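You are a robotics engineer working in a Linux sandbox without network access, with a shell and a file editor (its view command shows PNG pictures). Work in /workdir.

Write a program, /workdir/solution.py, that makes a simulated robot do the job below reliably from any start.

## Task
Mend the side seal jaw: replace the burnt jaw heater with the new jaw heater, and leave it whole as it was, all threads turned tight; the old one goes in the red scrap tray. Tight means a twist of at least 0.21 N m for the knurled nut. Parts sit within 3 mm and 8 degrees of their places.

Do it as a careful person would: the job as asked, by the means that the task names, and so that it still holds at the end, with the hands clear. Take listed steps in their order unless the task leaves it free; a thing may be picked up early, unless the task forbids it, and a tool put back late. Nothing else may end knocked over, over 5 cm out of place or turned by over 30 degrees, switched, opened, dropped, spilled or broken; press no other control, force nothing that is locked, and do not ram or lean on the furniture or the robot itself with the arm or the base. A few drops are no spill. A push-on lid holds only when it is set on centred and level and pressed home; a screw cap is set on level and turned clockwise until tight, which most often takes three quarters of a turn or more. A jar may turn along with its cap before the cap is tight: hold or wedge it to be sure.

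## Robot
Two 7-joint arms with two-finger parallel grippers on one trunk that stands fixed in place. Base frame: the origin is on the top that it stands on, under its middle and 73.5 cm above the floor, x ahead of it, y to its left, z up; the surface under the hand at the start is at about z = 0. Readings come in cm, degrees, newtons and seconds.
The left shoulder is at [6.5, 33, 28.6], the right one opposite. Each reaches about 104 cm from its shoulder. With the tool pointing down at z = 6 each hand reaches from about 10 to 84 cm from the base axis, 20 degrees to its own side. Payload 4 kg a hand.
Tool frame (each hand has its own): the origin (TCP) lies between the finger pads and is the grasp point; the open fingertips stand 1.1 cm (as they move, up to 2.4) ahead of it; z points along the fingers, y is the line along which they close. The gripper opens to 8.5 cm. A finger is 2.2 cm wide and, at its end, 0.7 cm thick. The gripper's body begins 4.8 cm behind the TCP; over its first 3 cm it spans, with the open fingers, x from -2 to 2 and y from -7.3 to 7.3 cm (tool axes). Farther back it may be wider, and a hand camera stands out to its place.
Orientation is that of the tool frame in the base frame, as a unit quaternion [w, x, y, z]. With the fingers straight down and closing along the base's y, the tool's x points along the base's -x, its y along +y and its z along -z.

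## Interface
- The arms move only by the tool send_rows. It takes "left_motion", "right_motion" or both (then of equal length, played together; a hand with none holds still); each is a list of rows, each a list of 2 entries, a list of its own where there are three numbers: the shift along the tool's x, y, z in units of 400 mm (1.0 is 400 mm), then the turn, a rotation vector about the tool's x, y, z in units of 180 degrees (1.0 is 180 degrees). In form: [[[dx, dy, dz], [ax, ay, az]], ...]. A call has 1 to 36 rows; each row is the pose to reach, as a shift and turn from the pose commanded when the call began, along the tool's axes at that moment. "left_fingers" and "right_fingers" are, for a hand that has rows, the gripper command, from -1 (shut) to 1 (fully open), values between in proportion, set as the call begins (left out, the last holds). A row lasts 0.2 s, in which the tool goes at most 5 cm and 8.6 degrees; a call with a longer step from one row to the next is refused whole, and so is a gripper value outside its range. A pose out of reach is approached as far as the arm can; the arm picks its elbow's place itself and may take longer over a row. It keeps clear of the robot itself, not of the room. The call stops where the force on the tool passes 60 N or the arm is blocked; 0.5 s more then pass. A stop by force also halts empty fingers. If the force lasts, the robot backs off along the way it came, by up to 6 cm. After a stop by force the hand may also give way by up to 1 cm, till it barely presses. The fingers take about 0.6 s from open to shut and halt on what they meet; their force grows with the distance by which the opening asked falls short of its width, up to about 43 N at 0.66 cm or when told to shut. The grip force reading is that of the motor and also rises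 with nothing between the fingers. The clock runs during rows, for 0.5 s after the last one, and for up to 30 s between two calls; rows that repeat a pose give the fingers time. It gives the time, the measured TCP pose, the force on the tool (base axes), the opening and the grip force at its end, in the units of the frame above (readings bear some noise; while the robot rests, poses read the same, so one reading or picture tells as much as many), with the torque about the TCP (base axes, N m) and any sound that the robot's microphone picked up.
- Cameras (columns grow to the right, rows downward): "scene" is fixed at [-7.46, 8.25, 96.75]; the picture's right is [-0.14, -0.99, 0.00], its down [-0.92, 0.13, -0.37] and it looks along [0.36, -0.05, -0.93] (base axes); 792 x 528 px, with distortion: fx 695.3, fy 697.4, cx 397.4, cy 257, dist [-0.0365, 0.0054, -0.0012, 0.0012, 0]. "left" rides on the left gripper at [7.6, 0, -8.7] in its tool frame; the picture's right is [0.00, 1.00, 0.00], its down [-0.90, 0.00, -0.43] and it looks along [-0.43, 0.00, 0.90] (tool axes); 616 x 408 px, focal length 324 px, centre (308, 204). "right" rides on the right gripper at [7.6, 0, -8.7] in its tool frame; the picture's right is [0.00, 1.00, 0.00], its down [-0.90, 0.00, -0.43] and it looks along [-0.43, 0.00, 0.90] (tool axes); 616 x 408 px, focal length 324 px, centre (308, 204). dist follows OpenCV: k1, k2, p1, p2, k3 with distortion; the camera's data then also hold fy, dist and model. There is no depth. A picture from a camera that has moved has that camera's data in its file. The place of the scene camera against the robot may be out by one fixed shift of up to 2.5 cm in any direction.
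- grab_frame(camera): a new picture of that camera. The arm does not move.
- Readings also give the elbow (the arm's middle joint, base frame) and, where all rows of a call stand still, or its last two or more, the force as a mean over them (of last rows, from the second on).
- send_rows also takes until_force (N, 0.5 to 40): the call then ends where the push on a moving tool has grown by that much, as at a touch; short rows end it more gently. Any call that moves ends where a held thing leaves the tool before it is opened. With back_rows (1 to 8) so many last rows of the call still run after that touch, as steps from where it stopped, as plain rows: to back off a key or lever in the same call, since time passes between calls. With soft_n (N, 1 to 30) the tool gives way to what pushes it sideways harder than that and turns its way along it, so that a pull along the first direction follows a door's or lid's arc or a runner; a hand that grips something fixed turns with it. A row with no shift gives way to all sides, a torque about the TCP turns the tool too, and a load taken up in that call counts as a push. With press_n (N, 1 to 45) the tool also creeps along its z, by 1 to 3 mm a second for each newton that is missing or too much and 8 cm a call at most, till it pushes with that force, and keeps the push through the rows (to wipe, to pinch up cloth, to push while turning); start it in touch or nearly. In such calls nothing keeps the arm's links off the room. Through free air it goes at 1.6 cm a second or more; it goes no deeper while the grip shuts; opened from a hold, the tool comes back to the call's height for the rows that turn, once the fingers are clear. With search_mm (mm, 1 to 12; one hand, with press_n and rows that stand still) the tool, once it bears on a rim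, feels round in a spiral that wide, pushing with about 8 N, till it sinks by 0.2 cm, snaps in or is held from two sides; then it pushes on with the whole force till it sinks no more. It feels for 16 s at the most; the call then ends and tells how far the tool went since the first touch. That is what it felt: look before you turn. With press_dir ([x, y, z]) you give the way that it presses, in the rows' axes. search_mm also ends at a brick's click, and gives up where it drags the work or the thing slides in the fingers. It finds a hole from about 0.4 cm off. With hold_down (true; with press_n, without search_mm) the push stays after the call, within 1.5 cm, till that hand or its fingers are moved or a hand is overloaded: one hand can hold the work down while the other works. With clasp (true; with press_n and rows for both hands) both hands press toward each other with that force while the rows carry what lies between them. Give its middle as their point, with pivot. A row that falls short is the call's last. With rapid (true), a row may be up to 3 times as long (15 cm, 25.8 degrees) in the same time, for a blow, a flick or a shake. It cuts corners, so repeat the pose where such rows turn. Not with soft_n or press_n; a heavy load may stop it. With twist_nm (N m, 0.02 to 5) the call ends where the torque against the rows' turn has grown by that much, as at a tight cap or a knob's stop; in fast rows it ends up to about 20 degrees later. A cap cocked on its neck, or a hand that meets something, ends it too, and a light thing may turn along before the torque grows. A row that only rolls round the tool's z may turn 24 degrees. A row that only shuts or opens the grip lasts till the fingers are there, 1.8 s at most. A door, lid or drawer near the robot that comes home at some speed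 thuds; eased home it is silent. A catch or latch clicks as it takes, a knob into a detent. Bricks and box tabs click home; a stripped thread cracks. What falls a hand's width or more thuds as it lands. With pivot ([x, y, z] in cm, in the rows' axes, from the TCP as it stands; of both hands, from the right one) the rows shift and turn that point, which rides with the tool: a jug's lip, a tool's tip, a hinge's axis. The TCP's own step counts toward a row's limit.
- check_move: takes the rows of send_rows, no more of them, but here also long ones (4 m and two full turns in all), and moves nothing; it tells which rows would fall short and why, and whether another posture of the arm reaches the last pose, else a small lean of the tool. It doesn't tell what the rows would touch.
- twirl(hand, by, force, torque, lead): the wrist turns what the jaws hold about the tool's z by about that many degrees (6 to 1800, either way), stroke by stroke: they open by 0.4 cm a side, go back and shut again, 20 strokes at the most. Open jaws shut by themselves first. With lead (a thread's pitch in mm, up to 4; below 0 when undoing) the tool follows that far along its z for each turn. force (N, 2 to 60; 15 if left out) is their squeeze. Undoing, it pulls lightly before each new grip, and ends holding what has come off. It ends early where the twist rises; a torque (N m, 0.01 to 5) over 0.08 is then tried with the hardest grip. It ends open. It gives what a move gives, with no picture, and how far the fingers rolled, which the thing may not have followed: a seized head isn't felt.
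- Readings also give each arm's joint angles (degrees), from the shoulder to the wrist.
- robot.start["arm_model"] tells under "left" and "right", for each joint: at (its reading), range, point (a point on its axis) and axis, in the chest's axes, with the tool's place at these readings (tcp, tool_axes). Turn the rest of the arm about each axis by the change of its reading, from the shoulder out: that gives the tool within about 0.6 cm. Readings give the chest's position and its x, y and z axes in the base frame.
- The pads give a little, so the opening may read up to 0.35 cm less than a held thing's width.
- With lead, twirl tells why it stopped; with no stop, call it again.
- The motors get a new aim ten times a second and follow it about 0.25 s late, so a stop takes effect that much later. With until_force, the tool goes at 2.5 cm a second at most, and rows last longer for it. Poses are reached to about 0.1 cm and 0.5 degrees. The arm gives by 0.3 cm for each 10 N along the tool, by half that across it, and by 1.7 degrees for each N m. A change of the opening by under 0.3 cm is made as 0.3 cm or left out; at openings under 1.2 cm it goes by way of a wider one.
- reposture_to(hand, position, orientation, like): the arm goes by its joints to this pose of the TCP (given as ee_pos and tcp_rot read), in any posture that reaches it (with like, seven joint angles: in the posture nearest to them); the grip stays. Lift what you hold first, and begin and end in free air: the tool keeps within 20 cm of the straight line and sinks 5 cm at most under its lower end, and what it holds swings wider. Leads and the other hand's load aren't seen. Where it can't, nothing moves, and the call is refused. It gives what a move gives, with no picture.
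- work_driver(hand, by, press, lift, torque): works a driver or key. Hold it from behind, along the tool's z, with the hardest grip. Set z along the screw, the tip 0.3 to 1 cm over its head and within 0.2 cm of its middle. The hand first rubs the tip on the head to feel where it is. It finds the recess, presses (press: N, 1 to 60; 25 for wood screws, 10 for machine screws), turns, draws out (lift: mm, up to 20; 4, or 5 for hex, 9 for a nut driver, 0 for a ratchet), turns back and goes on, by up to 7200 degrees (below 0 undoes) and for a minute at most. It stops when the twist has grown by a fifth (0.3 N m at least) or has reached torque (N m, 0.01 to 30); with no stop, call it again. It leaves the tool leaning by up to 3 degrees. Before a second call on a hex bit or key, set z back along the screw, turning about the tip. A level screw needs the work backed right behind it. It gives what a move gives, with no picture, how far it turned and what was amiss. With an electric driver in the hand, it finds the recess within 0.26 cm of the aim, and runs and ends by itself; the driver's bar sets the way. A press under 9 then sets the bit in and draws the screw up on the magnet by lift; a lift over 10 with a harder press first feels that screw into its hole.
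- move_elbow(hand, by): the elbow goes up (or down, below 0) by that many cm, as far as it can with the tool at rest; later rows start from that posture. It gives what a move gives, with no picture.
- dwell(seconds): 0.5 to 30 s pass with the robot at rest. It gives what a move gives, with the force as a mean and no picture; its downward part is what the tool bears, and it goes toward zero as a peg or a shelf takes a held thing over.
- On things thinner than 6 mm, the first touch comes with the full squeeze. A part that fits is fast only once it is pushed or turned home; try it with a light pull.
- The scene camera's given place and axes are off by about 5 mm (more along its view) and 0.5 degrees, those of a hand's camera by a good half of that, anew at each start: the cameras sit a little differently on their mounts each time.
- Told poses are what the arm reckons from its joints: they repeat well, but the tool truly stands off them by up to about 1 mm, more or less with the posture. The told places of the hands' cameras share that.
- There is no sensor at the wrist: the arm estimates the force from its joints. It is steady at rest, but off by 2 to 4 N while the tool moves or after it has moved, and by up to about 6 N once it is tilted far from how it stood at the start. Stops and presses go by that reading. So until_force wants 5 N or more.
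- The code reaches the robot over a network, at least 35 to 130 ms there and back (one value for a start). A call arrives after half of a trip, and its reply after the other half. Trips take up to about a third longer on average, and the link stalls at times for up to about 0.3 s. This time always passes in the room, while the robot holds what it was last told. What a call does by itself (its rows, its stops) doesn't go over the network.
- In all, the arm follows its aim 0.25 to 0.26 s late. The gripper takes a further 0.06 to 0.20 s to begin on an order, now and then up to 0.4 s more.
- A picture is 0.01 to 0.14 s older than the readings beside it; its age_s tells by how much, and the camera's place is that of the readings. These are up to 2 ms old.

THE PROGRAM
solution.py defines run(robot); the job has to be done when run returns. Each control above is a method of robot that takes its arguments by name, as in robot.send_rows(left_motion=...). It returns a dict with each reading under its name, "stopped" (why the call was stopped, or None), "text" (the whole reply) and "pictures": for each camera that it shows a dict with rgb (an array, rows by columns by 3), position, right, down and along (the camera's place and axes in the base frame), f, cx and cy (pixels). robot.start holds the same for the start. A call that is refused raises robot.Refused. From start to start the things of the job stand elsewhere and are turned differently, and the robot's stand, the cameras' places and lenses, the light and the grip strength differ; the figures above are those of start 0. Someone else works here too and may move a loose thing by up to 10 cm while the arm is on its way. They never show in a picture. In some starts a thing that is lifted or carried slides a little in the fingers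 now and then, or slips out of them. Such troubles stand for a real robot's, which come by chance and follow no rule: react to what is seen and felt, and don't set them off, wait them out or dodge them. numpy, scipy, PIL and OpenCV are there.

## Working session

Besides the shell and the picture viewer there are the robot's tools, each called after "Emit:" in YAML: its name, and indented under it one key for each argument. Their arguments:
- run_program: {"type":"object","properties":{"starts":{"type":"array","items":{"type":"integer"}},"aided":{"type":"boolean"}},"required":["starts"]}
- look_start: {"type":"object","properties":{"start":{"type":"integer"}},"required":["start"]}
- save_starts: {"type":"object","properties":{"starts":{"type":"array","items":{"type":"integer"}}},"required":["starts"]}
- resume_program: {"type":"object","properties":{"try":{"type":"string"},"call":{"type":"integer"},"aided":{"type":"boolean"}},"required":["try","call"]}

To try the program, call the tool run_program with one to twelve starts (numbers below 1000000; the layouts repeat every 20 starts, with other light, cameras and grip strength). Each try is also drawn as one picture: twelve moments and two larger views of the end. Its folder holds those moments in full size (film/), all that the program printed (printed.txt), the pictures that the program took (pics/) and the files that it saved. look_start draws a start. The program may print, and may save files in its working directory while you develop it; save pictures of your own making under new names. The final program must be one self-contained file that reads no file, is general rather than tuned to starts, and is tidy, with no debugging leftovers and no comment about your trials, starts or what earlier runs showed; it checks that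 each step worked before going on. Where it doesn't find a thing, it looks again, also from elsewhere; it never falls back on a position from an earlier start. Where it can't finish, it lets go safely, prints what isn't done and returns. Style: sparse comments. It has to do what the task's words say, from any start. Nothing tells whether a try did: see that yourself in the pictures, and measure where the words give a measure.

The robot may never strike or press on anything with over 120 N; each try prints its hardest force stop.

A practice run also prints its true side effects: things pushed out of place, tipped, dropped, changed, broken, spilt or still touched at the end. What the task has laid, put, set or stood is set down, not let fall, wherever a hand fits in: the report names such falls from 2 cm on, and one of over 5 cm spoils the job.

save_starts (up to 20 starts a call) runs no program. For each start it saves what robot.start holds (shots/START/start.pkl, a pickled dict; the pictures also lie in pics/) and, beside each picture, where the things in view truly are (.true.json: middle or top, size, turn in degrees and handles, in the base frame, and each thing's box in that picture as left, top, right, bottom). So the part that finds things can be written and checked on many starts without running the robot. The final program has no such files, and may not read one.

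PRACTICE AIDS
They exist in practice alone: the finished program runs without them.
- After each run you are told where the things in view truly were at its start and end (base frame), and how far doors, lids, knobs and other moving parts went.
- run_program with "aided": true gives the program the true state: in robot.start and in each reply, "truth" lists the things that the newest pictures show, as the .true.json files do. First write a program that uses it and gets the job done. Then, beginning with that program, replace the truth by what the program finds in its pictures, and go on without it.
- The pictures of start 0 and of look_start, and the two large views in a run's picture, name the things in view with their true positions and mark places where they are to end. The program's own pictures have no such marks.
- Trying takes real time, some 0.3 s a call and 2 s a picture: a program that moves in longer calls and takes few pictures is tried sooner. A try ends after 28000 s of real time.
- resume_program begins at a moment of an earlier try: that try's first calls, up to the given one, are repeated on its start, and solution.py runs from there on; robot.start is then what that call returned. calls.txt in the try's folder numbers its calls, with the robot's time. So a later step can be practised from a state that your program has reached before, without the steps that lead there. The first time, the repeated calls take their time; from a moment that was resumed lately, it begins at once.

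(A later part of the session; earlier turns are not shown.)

```bash
cd /workdir && cat src/c_vision.py src/e_world.py
```

```text
# ---------------------------------------------------------------- vision

ON_TABLE = (1, 1, 0.001, 0.01, 0.01, 5)
ANYHOW = (1, 1, 0.7, 6, 6, 6)
SLIDING = (0.1, 0.05, 0.5, 0.01, 0.01, 0.01)
SWINGING = (0.4, 0.05, 0.5, 0.01, 5, 0.01)


def sample(image, uv, border=0.):
    if uv.shape[1] > 30000:
        return np.hstack([sample(image, part, border) for part in np.array_split(uv, 2, axis=1)])
    return cv2.remap(image, uv.astype(np.float32), None, cv2.INTER_LINEAR, borderMode=cv2.BORDER_CONSTANT, borderValue=border)


def grown(mask, by):
    return cv2.dilate(mask, cv2.getStructuringElement(cv2.MORPH_ELLIPSE, (2 * by + 1, 2 * by + 1)))


class View:
    """A picture from a hand camera, sorted into colours, with the hand masked out."""

    def __init__(self, picture, tool, gap, mount):
        rgb = np.ascontiguousarray(picture['rgb'])
        self.f, self.centre = picture['f'], np.array([picture['cx'], picture['cy']]) - 0.5
        if picture.get('dist') is not None:
            ideal = np.array([[self.f, 0, self.centre[0]], [0, self.f, self.centre[1]], [0, 0, 1]])
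            real = ideal.copy()
            real[1, 1] = picture.get('fy', self.f)
            rgb = cv2.undistort(rgb, real, np.array(picture['dist']), None, ideal)
        self.rgb = cv2.GaussianBlur(rgb.astype(np.float32), (0, 0), 0.8)
        self.slopes = [cv2.Sobel(self.rgb, -1, dx, 1 - dx, scale=1 / 8) for dx in (1, 0)]
        self.told = Pose(picture['position'], np.array([picture[k] for k in ('right', 'down', 'along')]).T)
        self.camera = self.told * mount
        self.clear = 1 - self.outline(hand_outline(gap), tool)
        self.blockers, self.explained = [], np.zeros_like(self.clear)
        self.sort_colours()

    def sort_colours(self):
        r, g, b = np.moveaxis(self.rgb, 2, 0)
        self.light = light = r + g + b + 20
        red, blue = (r - g) / light, (b - g) / light
        bluish = (blue - red > 0.04) & (blue > 0.015) & (self.clear > 0)
        usual = [np.median(c[bluish]) for c in (blue - red, blue, light)] if bluish.any() else (0.1, 0.06, 400)
        table = ramp(np.minimum((blue - red) / usual[0], blue / usual[1]), 0.3, 0.6)
        around = cv2.blur(light * table, (41, 41)) / (cv2.blur(table, (41, 41)) + 1e-3)
        self.thing = thing = 1 - table * ramp(np.abs(np.log((np.abs(around) + 30) / (light + 30))), 0.4, 0.2)
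        tints = dict(yellow=ramp(-blue - 0.5 * red, 0, 0.05) * ramp(red, -0.08, -0.03), red=ramp(red, 0.12, 0.22),
                     brown=ramp(red + 0.6 * blue, 0.02, 0.05) * ramp(red, 0.3, 0.2), green=ramp(-red, 0.08, 0.15) * thing)
        tints['steel'] = thing * (1 - np.max(list(tints.values()), 0))
        tints['white'] = tints['steel'] * ramp(light / usual[2], 0.8, 1.2)
        tints['dark'] = thing * ramp(light / usual[2], 0.8, 0.5) * (1 - tints['red'])
        self.tints = tints

    def shade(self, tint):
        return (self.thing * (1 + self.tints[tint]) / 2).astype(np.float32)

    def despite(self, known, held=None):
        """A copy in which known things (model, solid, pose) hide what is behind them, and their edges and colours count for nothing.

        A held part is in front of them all.
        """
        view, expected = copy.copy(self), np.zeros_like(self.thing)
        view.blockers, view.explained = [(solid, pose.inverse()) for _, solid, pose in known], np.zeros_like(self.clear)
        for model, _, pose in known:
            index = model.in_sight(pose.inverse().apply(self.camera.p))
            half = model.tangents[index] * model.length[index, None] / 2
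            ends = np.stack([self.pixels(pose.apply(model.points[index] + s * half)) for s in (1, -1)], 1)
            cv2.polylines(view.explained, np.round(ends).astype(np.int32), False, 1, 3)
            for tint in set(model.tints) - {'hole'}:
                expected = np.maximum(expected, grown(self.outline(model.prisms(tint), pose), 2) * self.tints[tint])
        if held:
            covered = grown(self.outline(held.shape, held.pose), 2) > 0
            view.explained[covered] = expected[covered] = 0
        busy = (np.linalg.norm(np.concatenate(self.slopes, 2), axis=2) > 7) & (grown(view.explained, 2) == 0)
        busy = cv2.morphologyEx(busy.astype(np.uint8), cv2.MORPH_CLOSE, np.ones((17, 17), np.uint8))
        view.thing = self.thing * (1 - np.maximum(expected, view.explained) * (1 - busy))
        return view

    def hidden(self, points):
        return np.any([np.zeros(len(points), bool)] + [solid.hides(back.apply(points), back.apply(self.camera.p)) for solid, back in self.blockers], 0)

    def pixels(self, points):
        q = self.camera.inverse().apply(points)
        return q[..., :2] / np.maximum(q[..., 2:], 0.5) * self.f + self.centre

    def outline(self, shape, pose):
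        mask = np.zeros(self.rgb.shape[:2], np.uint8)
        for prism in shape:
            cv2.fillConvexPoly(mask, cv2.convexHull(np.round(self.pixels(pose.apply(corners(prism)))).astype(np.int32)), 1)
        return mask

    def hide(self, shape, pose):
        self.clear &= 1 - grown(self.outline(shape, pose), 2)

    def edges(self, model, pose, reach):
        """For each edge point in sight: its offset in pixels to the best edge near it, and how that offset changes with the pose."""
        index = model.in_sight(pose.inverse().apply(self.camera.p))
        seen_from = self.camera.inverse() * pose
        q = seen_from.apply(model.points[index])
        uv = q[:, :2] / np.maximum(q[:, 2:], 0.5) * self.f + self.centre
        h, w = self.clear.shape
        ok = (q[:, 2] > 2) & (np.abs(uv - [w / 2, h / 2]) < [w / 2 - 4, h / 2 - 4]).all(1)
        pixel = tuple(np.round(uv[ok, ::-1]).astype(int).T)
        ok[ok] = (self.clear[pixel] > self.explained[pixel]) & ~self.hidden(pose.apply(model.points[index[ok]]))
        index, q, uv = index[ok], q[ok], uv[ok]
        if len(index) == 0:
            return None
        t = model.tangents[index] @ seen_from.R.T
        t = t[:, :2] - q[:, :2] / q[:, 2:] * t[:, 2:]
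        size = np.linalg.norm(t, axis=1)
        t /= size[:, None] + 1e-9
        n = t[:, ::-1] * [1, -1]
        steps = np.arange(-reach - 1, reach + 1.1, 0.5)
        gx, gy = (sample(g, uv[:, None] + steps[:, None] * n[:, None]) for g in self.slopes)
        across, along = (np.linalg.norm(gx * d[:, None, None, 0] + gy * d[:, None, None, 1], axis=2) for d in (n, t))
        middle = across[:, 1:-1]
        peak = (middle >= across[:, :-2]) & (middle > across[:, 2:]) & (middle > 2 * along[:, 1:-1]) & (middle > 4)
        worth = peak * np.minimum(middle, 25) ** 0.5 * np.exp(-0.7 * (steps[1:-1] / reach) ** 2)
        k, rows = worth.argmax(1) + 1, np.arange(len(index))
        a, b, c = (across[rows, k + j] for j in (-1, 0, 1))
        offset = np.where(worth.max(1) > 0, steps[k] + 0.25 * (a - c) / np.minimum(a - 2 * b + c, -1e-6), 99.)
        pull = np.c_[n, -(n * q[:, :2]).sum(1) / q[:, 2]] * self.f / q[:, 2:]
        local = pull @ seen_from.R
        weight = np.minimum(model.length[index] * size * self.f / q[:, 2], 6) / 6
        return dict(index=index, offset=offset, weight=weight, trust=weight * np.minimum(b / 15, 1),
                    uv=uv,  #dbg
                    change=np.c_[local, np.cross(model.points[index], local), -pull, -np.cross(q, pull)])

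    def evidence(self, model, pose, owners=None):
        """How much of the model's edges is in sight, and the share of that with an edge on it in the picture."""
        found = self.edges(model, pose, 1.5)
        if found is None:
            return 0., 0.
        weight = found['weight'] if owners is None else found['weight'] * np.isin(model.owner[found['index']], owners)
        return weight.sum(), float((weight * (np.abs(found['offset']) < 1.2)).sum() / (weight.sum() + 2))

    def support(self, model, pose, owners=None):
        return self.evidence(model, pose, owners)[1]

    def contrast(self, model, pose):
        """How much better the model's colours fit inside its silhouette than around it."""
        whole = self.outline(model.shape, pose)
        seen, ring = (whole & self.clear) > 0, (grown(whole, 4) > grown(whole, 1)) & (self.clear > 0)
        inside, around = np.zeros(seen.sum()), np.zeros(ring.sum())
        for tint in set(model.tints) - {'hole'}:
            part, shade = self.outline(model.prisms(tint), pose), self.shade(tint)
            inside = np.maximum(inside, part[seen] * shade[seen])
            around = np.maximum(around, grown(part, 4)[ring] * shade[ring])
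        return float(inside.sum() / (len(inside) + 10) - around.sum() / (len(around) + 10))


def sweep(model, rest, views, places, yaws, step, count=3):
    """The poses, among the rest pose at all places and yaws, whose outline best fits the colours."""
    inner, outer, tints = model.probes(rest.inverse().apply(100 * UP), min(0.9 * step + 0.1, 0.6))
    scores = np.zeros((len(yaws), len(places)))
    for view in views if len(places) else ():
        seen = np.flatnonzero(sample(view.thing * view.clear, view.pixels(places + rest.p)[None])[0] > 0.4)
        seen = seen[~view.hidden(places[seen] + rest.p)]
        for tint in set(tints) if len(seen) else ():
            image = np.where(view.clear, view.shade(tint), np.float32('nan'))
            for row, yaw in zip(scores, yaws):
                pose = flat([0, 0, 0], yaw) * rest
                a, b = (sample(image, view.pixels(places[seen, None] + pose.apply(p[tints == tint])), np.nan) for p in (inner, outer))
                row[seen] += np.nansum(a - b, axis=1)
    found = []
    while len(found) < count and scores.max(initial=0) > 3:
        j, k = np.unravel_index(scores.argmax(), scores.shape)
        found.append(flat(places[k], yaws[j]) * rest)
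        scores[np.ix_(np.abs(wrap(yaws - yaws[j])) < 45, apart(places, places[k]) < 4 * step)] = 0
    return found


def fit(model, pose, views, freedom, reaches=(10, 6, 4, 2, 2), axes=np.eye(3), mount_freedom=(1e-5,) * 6):
    """Moves the pose, and perhaps the camera on its mount, till the model's edges lie on those in the pictures.

    A freedom gives the expected spread of the shifts along and the turns about the axes.
    """
    spread = np.r_[freedom, mount_freedom] * np.tile([1, 1, 1, np.pi / 180, np.pi / 180, np.pi / 180], 2)
    basis = np.eye(12)
    basis[:3, :3] = basis[3:6, 3:6] = axes.T @ pose.R
    prior = basis.T @ np.diag(spread ** -2) @ basis
    total, start, cameras = np.zeros(12), pose, [view.camera for view in views]
    for reach in reaches:
        found = [e for e in (view.edges(model, pose, reach) for view in views) if e]
        if not found:
            break
        J, offset, trust = (np.concatenate([e[key] for e in found]) for key in ('change', 'offset', 'trust'))
        step = np.zeros(12)
        for scale in (1.5, 1, 0.7, 0.5, 0.5):
            w = trust * np.maximum(1 - ((offset - J @ step) / (scale * reach + 0.3)) ** 2, 0) ** 2 * (offset < 90)
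            step = np.linalg.solve(J.T @ (J * w[:, None]) + prior, J.T @ (w * offset) - prior @ total)
        total += step
        pose = start.nudged(total[:6])
        for view, camera in zip(views, cameras):
            view.camera = camera.nudged(total[6:])
    return pose


def rating(model, pose, views):
    amounts, shares = np.array([view.evidence(model, pose) for view in views]).T
    contrasts = np.array([view.contrast(model, pose) if amount else 0 for view, amount in zip(views, amounts)])
    return float(amounts @ (0.65 * shares + 0.35 * contrasts) / (amounts.sum() + 1e-6))


def best_fit(model, guesses, views, freedom, jump=0., **options):
    """The best of the fits from all guesses, tried again from a jump away; with its rating."""
    best = (None, -1.)
    for _ in range(3):
        before = best[1]
        for guess in guesses:
            pose = fit(model, guess, views, freedom, **options)
            best = max(best, (pose, rating(model, pose, views)), key=lambda found: found[1])
        if not jump or best[1] < max(before + 0.03, 0.2):
            break
        yaw = bearing(best[0].R[:, 0])
        guesses = [Pose(best[0].p + jump * heading(yaw + d), best[0].R) for d in (0, 90, 180, 270)]
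    return best


def leaning_fit(model, pose, views):
    """The best fit at any lean, tried again and again from poses around the best so far."""
    best, rng = best_fit(model, [pose], views, ANYHOW), np.random.default_rng(0)
    for attempt in range(14):
        if best[1] > 0.72 and attempt > 1:
            break
        guesses = [best[0].nudged(rng.normal(size=6) * np.repeat([0.7, 0.35], 3) * spread) for spread in (0.4, 0.4, 0.7, 0.7, 1, 1)]
        best = max(best, best_fit(model, guesses, views, ANYHOW), key=lambda found: found[1])
    return best


# ---------------------------------------------------------------- what is known about the bench

class Thing:
    """Its seat is its pose on its base, which is another thing or an arm; with no base, in the robot's frame."""
    round, rests, turns = False, (np.eye(3),), (0,)

    def __init__(self, name, shape, solid=None):
        self.name, self.shape, self.solid = name, shape, Model(solid or shape)
        self.base, self.seat, self.level, self.lost = None, None, True, False

    @property
    def pose(self):
        return self.seat if self.base is None else self.base.pose * self.seat

    def seats(self):
        return []

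    def resting(self, R):
        """The pose in which it lies on the table at the origin, turned by R."""
        return Pose(-min((corners(prism) @ R[2]).min() for prism in self.shape) * UP, R)


class Part(Thing):
    """A thing to handle. Its axis is the long one, or the one it is round about; holds are places along that.

    Home is its pose on the jaw; on the way there it first meets the jaw entry cm higher up.
    Grip is its seat in the fingers as they closed. While it is steady, it hangs straight under them and can only slide.
    """

    def __init__(self, name, shape, axis, holds, rests, jaw, home, entry):
        super().__init__(name, shape)
        self.axis, self.round, self.holds, self.rests = axis, axis == 2, holds, rests
        self.base, self.seat, self.jaw, self.home, self.entry = jaw, home, jaw, home, entry
        self.other_seats, self.jammed, self.fell, self.tries = [], False, False, 0
        self.grip, self.steady = None, False

    @property
    def berth(self):
        return self.home

    def seats(self):
        return [(self.jaw, self.berth)] + self.other_seats

    def turns_needed(self, pose):
        """Quarter turns from this pose to upright."""
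        if pose.R[2, 2] > 0.7:
            return 0
        return 1 if (abs(pose.R[2, self.axis]) < 0.7) == self.round else 2


class Nut(Part):
    """It takes so many strokes of the wrist over the length of the thread; engaged counts those that it is on by."""
    STROKES, THREAD = 15, 0.6
    engaged = STROKES

    @property
    def berth(self):
        return self.home.raised(self.THREAD * (1 - self.engaged / self.STROKES))


class Bench:
    """A plan of the bench: where bare table has been seen, where something unknown stands, and how high the known things are."""
    CELL, CORNER, SIZE, TALL = 0.5, np.array([-30., -85.]), (280, 360), 27.

    def __init__(self, things):
        self.things, self.models = things, {}
        self.cells = np.concatenate([np.moveaxis(np.indices(self.SIZE), 0, -1) * self.CELL + self.CORNER, np.zeros(self.SIZE + (1,))], -1)
        self.bare, self.covered = np.zeros(self.SIZE, np.uint8), np.zeros(self.SIZE, np.uint8)
        self.robot = (apart(self.cells, 0) < 9) | (apart(np.abs(self.cells), np.array([6, 33, 0])) < 7.5)

    def parts_on(self, base):
        return [thing for thing in self.things if thing.base is base]

    def model(self, thing):
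        """The model of a thing with all that sits on it."""
        parts = self.parts_on(thing)
        key = (thing.name, *[(part.name, *np.round(part.seat.p, 2)) for part in parts])
        if key not in self.models:
            self.models[key] = Model(sum((moved(part.shape, *part.seat.p[::2]) for part in parts), thing.shape))
        return self.models[key]

    def prisms_of(self, part):
        """Which prisms are the part's in the model of its base."""
        if part.base is None:
            return None
        before = itertools.takewhile(lambda other: other is not part, self.parts_on(part.base))
        return len(part.base.shape) + sum(len(other.shape) for other in before) + np.arange(len(part.shape))

    def standing(self, but=None):
        return [thing for thing in self.things if but not in (thing, thing.base or thing) and not thing.lost and not isinstance(thing.base, Arm)]

    def known(self, but=None):
        return [(self.model(thing) if thing.base is None else thing.solid, thing.solid, thing.pose) for thing in self.standing(but)]

    def absorb(self, view):
        known = np.zeros_like(view.clear)
        for thing in self.standing():
            known |= view.outline(thing.shape, thing.pose)
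        uv, usable = view.pixels(self.cells), 1 - grown(known | 1 - view.clear, 8)
        self.bare |= sample(view.clear * (1 - view.thing), uv) > 0.8
        self.covered |= sample(usable * view.thing * (view.tints['green'] < 0.7), uv) > 0.8

    def at(self, plan, points):
        index = np.clip(np.round((points[..., :2] - self.CORNER) / self.CELL).astype(int), 0, np.array(self.SIZE) - 1)
        return plan[index[..., 0], index[..., 1]]

    def heights(self, slack=0., but=None):
        unknown = cv2.morphologyEx(self.covered & 1 - self.bare, cv2.MORPH_CLOSE, np.ones((5, 5), np.uint8))
        plan = np.maximum(cv2.morphologyEx(unknown, cv2.MORPH_OPEN, np.ones((9, 9), np.uint8)), self.robot).astype(np.float32) * self.TALL
        for thing in self.standing(but):
            for prism in thing.solid.shape:
                points, mask = thing.pose.apply(corners(prism)), np.zeros(self.SIZE, np.uint8)
                hull = cv2.convexHull(np.round((points[:, 1::-1] - self.CORNER[::-1]) / self.CELL * 16).astype(np.int32))
                plan = np.maximum(plan, cv2.fillConvexPoly(mask, hull, 1, shift=4) * np.float32(points[:, 2].max()))
        return grown(plan, int(round(slack / self.CELL)))

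    def lowest(self, heights, points, tool):
        """The least height of the TCP at which these points of the tool frame clear the heights."""
        points = tool.apply(points)
        return float((self.at(heights, points) - points[:, 2]).max() + tool.p[2])

    def room(self):
        """How far each cell is from anything but bare table."""
        bare = cv2.morphologyEx(self.bare, cv2.MORPH_CLOSE, np.ones((7, 7), np.uint8)) & (self.heights() == 0) & (self.cells[..., 0] > 6)
        return cv2.distanceTransform(bare, cv2.DIST_L2, 5) * self.CELL

    def places(self, thing, centre, radius, step):
        """Points on which a thing could lie."""
        points = disc(centre, radius, step)
        if isinstance(thing, Part):
            table = cv2.erode(cv2.morphologyEx(self.bare, cv2.MORPH_CLOSE, np.ones((51, 51), np.uint8)), np.ones((7, 7), np.uint8))
            points = points[self.at(table, points) > 0]
            points[:, 2] = self.at(self.heights(but=thing), points)
        return points[points[:, 2] < 14]

    def fits_in(self, part, pose):
        """Whether a part could be there without sinking into the table or into another thing."""
        points = pose.raised(0.3).apply(self.model(part).points)
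        sunk = [points[:, 2] < -0.1] + [thing.solid.contains(thing.pose.inverse().apply(points)) for thing in self.standing(part)]
        return np.any(sunk, 0).mean() < 0.15
```

```bash
cd /workdir && cat src/d_robot.py src/z_debug.py; cat dev/x_miss.py; cat dev/lg.sh; cat dev/t39.py
```

```text
# ---------------------------------------------------------------- the robot

class Link:
    """Passes calls on to the robot, keeps the newest readings and limits how long the job may go on."""

    def __init__(self, robot):
        self.robot, self.state, self.calls = robot, dict(robot.start), 0
        self.max_clock, self.max_calls = self.state['clock'] + 3000., 2500

    def call(self, name, **args):
        self.calls += 1
        if self.calls > self.max_calls or self.state['clock'] > self.max_clock:
            raise GiveUp('it is taking too long')
        try:
            reply = getattr(self.robot, name)(**args)
        except self.robot.Refused as why:
            raise Failed(f'refused: {why}') from None
        self.state.update(reply)
        trace(self, name, args, reply)  #dbg
        return reply


class Arm:
    UPPER, FORE, WRIST = 42.08, 31.43, 30.95

    def __init__(self, link, side):
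        self.link, self.side, self.mount, self.used, self.missed = link, side, Pose(), False, []
        self.sign = 1 if side == 'left' else -1
        self.shoulder = np.array([6., 33. * self.sign, 28.6])

    def reading(self, name):
        return self.link.state[f'{self.side}_{name}']

    @property
    def pose(self):
        return Pose(self.reading('ee_pos'), Rot.from_quat(np.roll(self.reading('tcp_rot'), -1)).as_matrix())

    @property
    def gap(self):
        return self.reading('finger_gap')

    @property
    def wound_up(self):
        """Whether joints have wandered toward their limits, or the wrist has bent over backward."""
        q = np.array(self.reading('joint angles'))
        return np.abs(q[[0, 2, 4]]).max() > 130 or q[5] < -30

    def posture(self, tool):
        """Joint angles with the elbow up, and the distance from shoulder to wrist."""
        w = tool.p - self.WRIST * tool.R[:, 2] - self.shoulder
        d = np.linalg.norm(w)
        q4 = np.arccos(np.clip((d * d - self.UPPER ** 2 - self.FORE ** 2) / (2 * self.UPPER * self.FORE), -1, 1))
        q2 = np.arccos(w[2] / d) - np.arctan2(self.FORE * np.sin(q4), self.UPPER + self.FORE * np.cos(q4))
        q1, q2, q4 = bearing(w), np.degrees(q2), np.degrees(q4)
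        M = (turn('z', q1) @ turn('y', q2 + q4)).T @ tool.R @ np.diag([-1., -1., 1.])
        q5, q6, q7 = bearing(M[:, 2]), np.degrees(np.arccos(np.clip(M[2, 2], -1, 1))), bearing([-M[2, 0], M[2, 1]])
        return np.array([-self.sign * q1, q2, 0., q4, self.sign * q5, q6, self.sign * q7]), d

    def margin(self, tool):
        """How far a pose lies inside the arm's reach, off the other arm and off poses that it has fallen short of, roughly in cm."""
        q, d = self.posture(tool)
        reach = min(d - 24.8, 73. - d, (112 - q[5]) / 4, (q[5] - 4) / 2, (165 - abs(q[6])) / 6, (130 - abs(q[4])) / 6)
        camera = apart(tool.p + 10.2 * tool.R[:, 0] - 10 * tool.R[:, 2], self.shoulder * [1, -1, 1]) - 8
        return min(reach, camera, *(np.linalg.norm(tool.p - pose.p) / 5 + tool.angle_to(pose) / 10 - 1 for pose in self.missed))

    def elbow(self, tool):
        q = self.posture(tool)[0]
        return self.shoulder + turn('z', -self.sign * q[0]) @ turn('y', q[1]) @ (self.UPPER * UP)

    def forearm(self, tool):
        """Points under the forearm, in the tool frame."""
        line = np.linspace(tool.p - self.WRIST * tool.R[:, 2], self.elbow(tool), 8)
        return tool.inverse().apply(np.vstack(line[:, None] + disc([0, 0], 4.5, 4.5) - 5 * UP))

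    def easy_yaw(self, p):
        """The yaw at which the last joint is in mid range."""
        return bearing(p - self.shoulder) + 180

    def ease(self, p):
        return self.margin(down(p, self.easy_yaw(p)))

    def stations(self):
        """High places from which the arm sees its side of the bench."""
        return [at_height(self.shoulder + radius * heading(self.sign * angle), 36) for radius, angle in ((42, -25), (56, -25), (56, 10), (42, 25))]

    def view(self):
        picture = self.link.call('grab_frame', camera=self.side)['pictures'][self.side]
        return View(picture, self.pose, self.gap, self.mount)

    def send(self, rows, gap=None, **options):
        """Plays rows of shifts and turns; returns why it stopped, if it did."""
        rows = [[[float(v) / 40 for v in shift], [float(v) / 180 for v in twist]] for shift, twist in rows]
        if gap is not None:
            options[f'{self.side}_fingers'] = float(np.clip(gap / 4.25 - 1, -1, 1))
        return self.link.call('send_rows', **{f'{self.side}_motion': rows}, **options)['stopped']

    def follow(self, poses, step=3., gap=None, **options):
        """Goes through the poses along straight lines."""
        rows = []
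        for a, b in zip([self.pose] + poses, poses):
            twist = Rot.from_matrix(a.R.T @ b.R).as_rotvec()
            n = int(max(np.linalg.norm(b.p - a.p) / step, a.angle_to(b) / 7.8)) + 1
            rows += [a.nudged(np.r_[a.R.T @ (b.p - a.p), twist] * t) for t in np.arange(1, n + 1) / n]
        for k in range(0, len(rows), 36):
            steps = [self.pose.inverse() * row for row in rows[k:k + 36]]
            stop = self.send([(s.p, Rot.from_matrix(s.R).as_rotvec(degrees=True)) for s in steps], gap, **options)
            if stop:
                return stop
        return None

    def route(self, goal):
        """Poses from here to the goal that keep off the shoulder and the trunk and turn the way that the last joint allows."""
        ends = (self.pose, goal)
        (yaw0, pitch0), (yaw1, pitch1) = map(yaw_pitch, ends)
        a, b = wrap(yaw0 - self.easy_yaw(ends[0].p)), wrap(yaw1 - self.easy_yaw(goal.p))
        swing = abs(wrap(self.easy_yaw(goal.p) - self.easy_yaw(ends[0].p)))
        n = int(max(apart(goal.p, ends[0].p) / 2.8, np.hypot(abs(b - a) + swing, pitch1 - pitch0) / 7.5)) + 1
        poses = []
        for t in np.arange(n + 1) / n:
            p = ends[0].p + (goal.p - ends[0].p) * t
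            for centre, radius in ((self.shoulder, 28), (0, 17)):
                p = kept_off(p, centre, min(radius, *(apart(end.p, centre) for end in ends)))
            poses.append(down(p, self.easy_yaw(p) + a + (b - a) * t, pitch0 + (pitch1 - pitch0) * t))
        return poses

    def repose(self, tool):
        self.link.call('reposture_to', hand=self.side, position=[float(v) for v in tool.p],
                       orientation=[float(v) for v in np.roll(Rot.from_matrix(tool.R).as_quat(), 1)],
                       like=[float(v) for v in self.posture(tool)[0]])

    def lift_elbow(self):
        """Not with the wrist nearly straight, where it could bend over backward."""
        sag = float(self.elbow(self.pose)[2] - self.reading('elbow')[2])
        if sag > 4 and self.reading('joint angles')[5] > 30:
            with contextlib.suppress(Failed):
                self.link.call('move_elbow', hand=self.side, by=sag)

    def fingers(self, gap):
        return self.send([STILL], gap)

    def roll(self, deg, sink=0., gap=None):
        """Turns about the tool's axis, clockwise seen from above; the fingers move first."""
        n = int(abs(deg) / 23.5) + 1
        return self.send([STILL] + [([0, 0, sink * t], [0, 0, deg * t]) for t in np.arange(1, n + 1) / n], gap)




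import base64, pickle, traceback, time, zlib
LOG = None; TRUTH = {}; JOB = []; RESUME = None; INJECT = []; COUNT = {}
NAMES = {'jaw': 'side seal jaw', 'first nut': 'knurled nut', 'second nut': 'knurled nut', 'burnt heater': 'burnt jaw heater', 'new heater': 'jaw heater', 'sound heater': 'jaw heater'}
def log(*a):
    global LOG
    if LOG is None: LOG = open('log.txt', 'w')
    print(*a, file=LOG, flush=True)
def trace(link, name, args, reply):
    if reply.get('truth') is not None and name == 'grab_frame': TRUTH['now'] = reply['truth']
    if not JOB: return
    arm = JOB[0].arm
    if name == 'grab_frame':
        pic = reply['pictures'][args['camera']]; a = [a for a in JOB[0].arms if a.side == args['camera']][0]
        VIEWS.append(dict(call=link.calls, side=a.side, p=a.pose.p.tolist(), R=a.pose.R.tolist(), gap=a.gap, truth=reply.get('truth'), mount=[a.mount.p.tolist(), a.mount.R.tolist()], step=COUNT.get('step'),
                          **{k: np.array(v).tolist() for k, v in pic.items() if k != 'rgb'}))
        import json; json.dump(VIEWS, open('views.json', 'w'))
    rows = args.get(arm.side + '_motion')
    for line in (reply.get('text') or '').splitlines():
        if 'out of reach' in line: log('SHORT', link.calls, line[-130:])
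    if rows and len(rows) == 8 and not reply['stopped'] and abs(rows[-1][1][2]) > 0.7: return
    log(f"  {link.calls} t{link.state['clock']} {name} {arm.side[0]} n{len(rows) if rows else ''} {arm.pose.p.tolist()} yp{np.round(yaw_pitch(arm.pose)).tolist()} g{arm.gap} F{arm.reading('ft_force')} J{np.round(arm.reading('joint angles')).astype(int).tolist()}",
        *[k for k in ('until_force', 'search_mm') if k in args], (reply.get('stopped') or '')[:150], reply.get('heard') or '', f'view {len(VIEWS) - 1}' if name == 'grab_frame' else '')
VIEWS = []
def note(tag, thing, pose, score=0., view=None, model=None):
    if pose is None: return log(tag, thing.name, None)
    c = [t for t in TRUTH.get('now') or [] if t['name'] == NAMES.get(thing.name, thing.name) and 'centre' in t]; e = ''
    if c:
        t = min(c, key=lambda t: np.linalg.norm(t['centre'] - pose.p)); d = pose.p - t['centre']
        if not isinstance(thing, Part): d[2] = 0
        e = f"err {np.round(d, 2).tolist()} tilt {t['tilt']}" + ('' if thing.round else f" dyaw {wrap(bearing(pose.R[:, 0]) - t['yaw'], 180):.1f}") + (' BIG' if np.linalg.norm(d) > 0.3 else '')
    log(tag, thing.name, np.round(pose.p, 2).tolist(), f'u {np.round(pose.R[:, 2], 2).tolist()} score {score:.2f}', f'sup {view.support(model, pose):.2f}' if view else '', e)
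def dump(job, name):
    link = job.link; models = job.bench.models; cells = job.bench.cells; job.link = None; job.bench.models = {}; job.bench.cells = None
    for a in job.arms: a.link = None
    open(name, 'wb').write(zlib.compress(pickle.dumps(freeze(job))))
    job.link, job.bench.models, job.bench.cells = link, models, cells
    for a in job.arms: a.link = link
def pk(p): return None if p is None else (p.p.tolist(), p.R.tolist())
def freeze(job):
    T = {t.name: dict(base=t.base and getattr(t.base, 'name', None) or t.base and t.base.side, seat=pk(t.seat), level=t.level, lost=t.lost, home=pk(getattr(t, 'home', None)), engaged=getattr(t, 'engaged', 0), dark=t.shape[0][3] == 'dark') for t in job.bench.things}
    return dict(things=T, used=[a.side for a in job.arms if a.used], arms=[(a.side, pk(a.mount)) for a in job.arms], arm=job.arm.side, bare=job.bench.bare.tobytes(), covered=job.bench.covered.tobytes(), step=COUNT.get('step'))
def thaw(job, s):
    by = {a.side: a for a in job.arms}; by.update({t.name: t for t in job.bench.things})
    job.arms = [by[side] for side, _ in s['arms']]; job.arm = by[s['arm']]
    for side, m in s['arms']: by[side].mount = Pose(*m); by[side].used = side in s.get('used', [s['arms'][0][0]])
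    for n, d in s['things'].items():
        t = by[n]; t.base = by.get(d['base']); t.seat = t.grip = Pose(*d['seat']); t.level, t.lost = d['level'], d['lost']
        if d['home']: t.home, t.engaged = Pose(*d['home']), d['engaged']
        if d['dark']: t.shape = heater_shape('dark', 'dark')
    for k in ('bare', 'covered'): setattr(job.bench, k, np.frombuffer(s[k], np.uint8).reshape(Bench.SIZE).copy())
def oops(job, why):
    log('OOPS', why, 'call', job.link.calls); log(''.join(traceback.format_exc().splitlines(True)[-14:])); job.jaw.seat and dump(job, f'state_{job.link.calls}.pkl')
def mark(job, todo):
    COUNT['step'] = todo[0][0]; log('STEP', todo[0][0], 'call', job.link.calls, 't', job.link.state['clock'])
    if job.jaw.seat: dump(job, f'state_{job.link.calls}.pkl')
def begin(job, todo):
    JOB.append(job); job.link.max_clock = job.link.state['clock'] + MAX_CLOCK
    if RESUME:
        s = pickle.loads(zlib.decompress(base64.b64decode(RESUME))); thaw(job, s); job.link.calls = RESUME_CALL
        todo = todo[[n for n, _ in todo].index(s['step']):]
    if 'experiment' in globals(): return experiment(job, todo)
    return todo[:STEPS]
MAX_CLOCK, STEPS = 1700, 99
CARRY = dict(part=None, left=None, count={}); PLAN = {}
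_send = Arm.send
def send(arm, rows, gap=None, **options):
    '''Practice only: opens the fingers after a planned length of the nth carry of a part.'''
    part = JOB[0].held if JOB else None
    if part is not CARRY['part']:
        CARRY['part'], CARRY['left'] = part, None
        if part:
            n = CARRY['count'][part.name] = CARRY['count'].get(part.name, 0) + 1; CARRY['left'] = PLAN.get((part.name, n))
    if part and CARRY['left'] is not None and not options and gap is None:
        P = np.array([[0, 0, 0]] + [r[0] for r in rows], float); way = np.cumsum(np.linalg.norm(np.diff(P, axis=0), axis=1))
        if way[-1] >= CARRY['left']:
            k = int(np.searchsorted(way, CARRY['left'])); CARRY['left'] = None
            stop = _send(arm, rows[:k + 1])
            if stop: return stop
            log('INJECT', part.name, np.round(part.pose.p, 1).tolist()); _send(arm, [STILL] * 2, arm.gap + 0.6); _send(arm, [STILL], 0)
            return 'the held thing left the tool (injected)'
        CARRY['left'] -= way[-1]
    return _send(arm, rows, gap, **options)
Arm.send = send
def seeded(job): return np.random.default_rng(int(abs(sum(job.link.state['left_ee_pos']) * 1e3 + sum(job.link.state['right_ee_pos']) * 1e5 + job.link.robot.start['pictures']['left']['rgb'].sum())))

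MAX_CLOCK = 2200
MISS = {}
_seating, _put = Handler.seating_pose, Handler.put_down
def seating(self, part, yaw):
    tool = _seating(self, part, yaw)
    return Pose(tool.p + self.jaw.pose.R @ MISS.get(part.name, np.zeros(3)), tool.R)
def put(self, part, pitch=None):
    if COUNT['step'].startswith('fit'): MISS.pop(part.name, None)
    return _put(self, part, pitch)
Handler.seating_pose, Handler.put_down = seating, put
def experiment(job, todo):
    rng = seeded(job)
    MISS['new heater'] = 1.15 * heading(rng.choice([70, 110, -70, -110]))
    MISS[rng.choice(['terminal bar', 'heat guard', 'first nut', 'second nut'])] = 0.9 * heading(rng.choice([0, 180]))
    log('MISS', MISS)
    return todo
#!/bin/bash
# lg.sh RUN START FROM TO
awk -v a=$3 -v b=$4 '/^  [0-9]+ t/{c=$1} c>=a&&c<=b' /workdir/runs/$1_start$2/log.txt | grep -v "^ *File\|^    [a-z~^.)]\|^Traceback\|^$\|^<run_path" | sed 's/send_rows/sr/; s/stopped in row/@/; s/(left hand): //; s/(right hand): //; s/the force on the tool changed.*/touch/' | cut -c1-170
"""Replays the hold measurements of aided runs (and of two unaided ones) with the present sources."""
import sys,re,glob,zlib,pickle,os; os.environ['OMP_NUM_THREADS']=os.environ['OPENBLAS_NUM_THREADS']='1'; sys.path.insert(0,'dev'); import vw, numpy as np, cv2, t38
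from multiprocessing import Pool
cv2.setNumThreads(1)
G=t38.G; Pose,turn=G['Pose'],G['turn']; G['note']=lambda *a:None
for a in sys.argv[1:]: exec(open(a).read(),G)
class Rb: start=dict(clock=0)
def state(d,c):
    job=G['Mender'](Rb); G['thaw'](job,pickle.loads(zlib.decompress(open(f'{d}/state_{c}.pkl','rb').read()))); return job
def measure(job,name,v,gap,pressing,dz=0,swing=0):
    part=[t for t in job.bench.things if t.name==name][0]; s=job.arm.side
    job.link.state.update({s+'_ee_pos':v.tool.p,s+'_tcp_rot':np.roll(G['Rot'].from_matrix(v.tool.R).as_quat(),1),s+'_finger_gap':gap})
    part.base,part.lost,part.seat=job.arm,False,Pose([0,0,part.holds[0]+1.75+dz],turn('y',swing)@turn('x',180)); part.steady=bool(os.environ.get('STEADY')); part.grip=part.seat
    job.arm.view=lambda: v; job.bench.absorb=lambda v:None; clear=v.clear.copy()
    try: job.look(pressing)
    except G['Failed']: pass
    v.clear=clear
    return part.seat
def one(d):
    L=open(d+'/log.txt').read().splitlines(); run,st=re.findall(r'\d+',d); R=vw.records(run,st); out=[]
    for i,l in enumerate(L):
        if l.startswith('STEP') or l.startswith('OOPS'): c=re.search(r'call (\d+)',l)[1]
        if ' view ' in l: k=int(l.split()[-1])
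        if l.startswith('hold') and 'err' in l and int(re.search(r'tilt (\d+)',l)[1])<2:
            name=' '.join(l.split()[1:3]); p,e=(np.array(eval(x)) for x in re.findall(r'\[[^]]*\]',l)[::2]); v=vw.view(G,R[k]); true=v.tool.inverse().apply(p-e)
            if v.tool.R[2,2]>-0.999 or abs(true[0])>0.35: continue
            pressing=L[i+1].startswith('insert'); job=state(d,c); z0=4.4 if 'heater' in name else 1.75
            for dz in (0,-0.5,-0.9)[:2 if pressing else 3]:
                g=measure(job,name,v,R[k]['gap'],pressing,true[2]-z0+dz)
                out.append((d[5:],k,name.split()[1],pressing,dz,round(g.p[2]-true[2],2),round(np.degrees(np.arctan2(g.R[0,2],-g.R[2,2])),1)))
    return out
def special(a):
    d,ref,step,name,gap,n,pressing,swing=a
    L=open(f'runs/029_start{ref}/log.txt').read(); job=state(f'runs/029_start{ref}',re.search(rf'STEP {step} call (\d+)',L)[1]); v=t38.load(d,n,ref,gap)
    part=[t for t in job.bench.things if t.name==name][0]; part.lost=True; part.base=None; job.sight(job.jaw,t38.load(d,n if not pressing else {354:357,360:357,362:364,370:372,385:387}[n],ref,gap))
    g=measure(job,name,v,gap,pressing,0,swing); return d,n,pressing,np.round(g.p,2).tolist(),round(np.degrees(g.R[0,2]),1)
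if __name__=='__main__':
  with Pool() as P:
    for r in P.map(special,[('028_start315',315,'fit the new heater','new heater',1.55,n,False,0) for n in (218,230,240)]+[('028_start312',312,'fit the second nut','second nut',2.75,n,n!=348,3*(n!=348)) for n in (348,354,360,362,370,385)]): print(r)
    A=sum(P.map(one,sorted(glob.glob('runs/025_*')+glob.glob('runs/029_*')+glob.glob('runs/03[01]_*'))),[])
  for kind in ('heater','nut','bar','guard'):
    for pressing in (False,True):
        for dz in (0,-0.5,-0.9):
            B=[a for a in A if a[2]==kind and a[3]==pressing and a[4]==dz]
            if B: print(kind,pressing,dz,len(B),'bad:',[(a[0][-3:],a[1],float(a[5]),float(a[6])) for a in B if abs(a[5])>0.25 or abs(a[6])>2])
```

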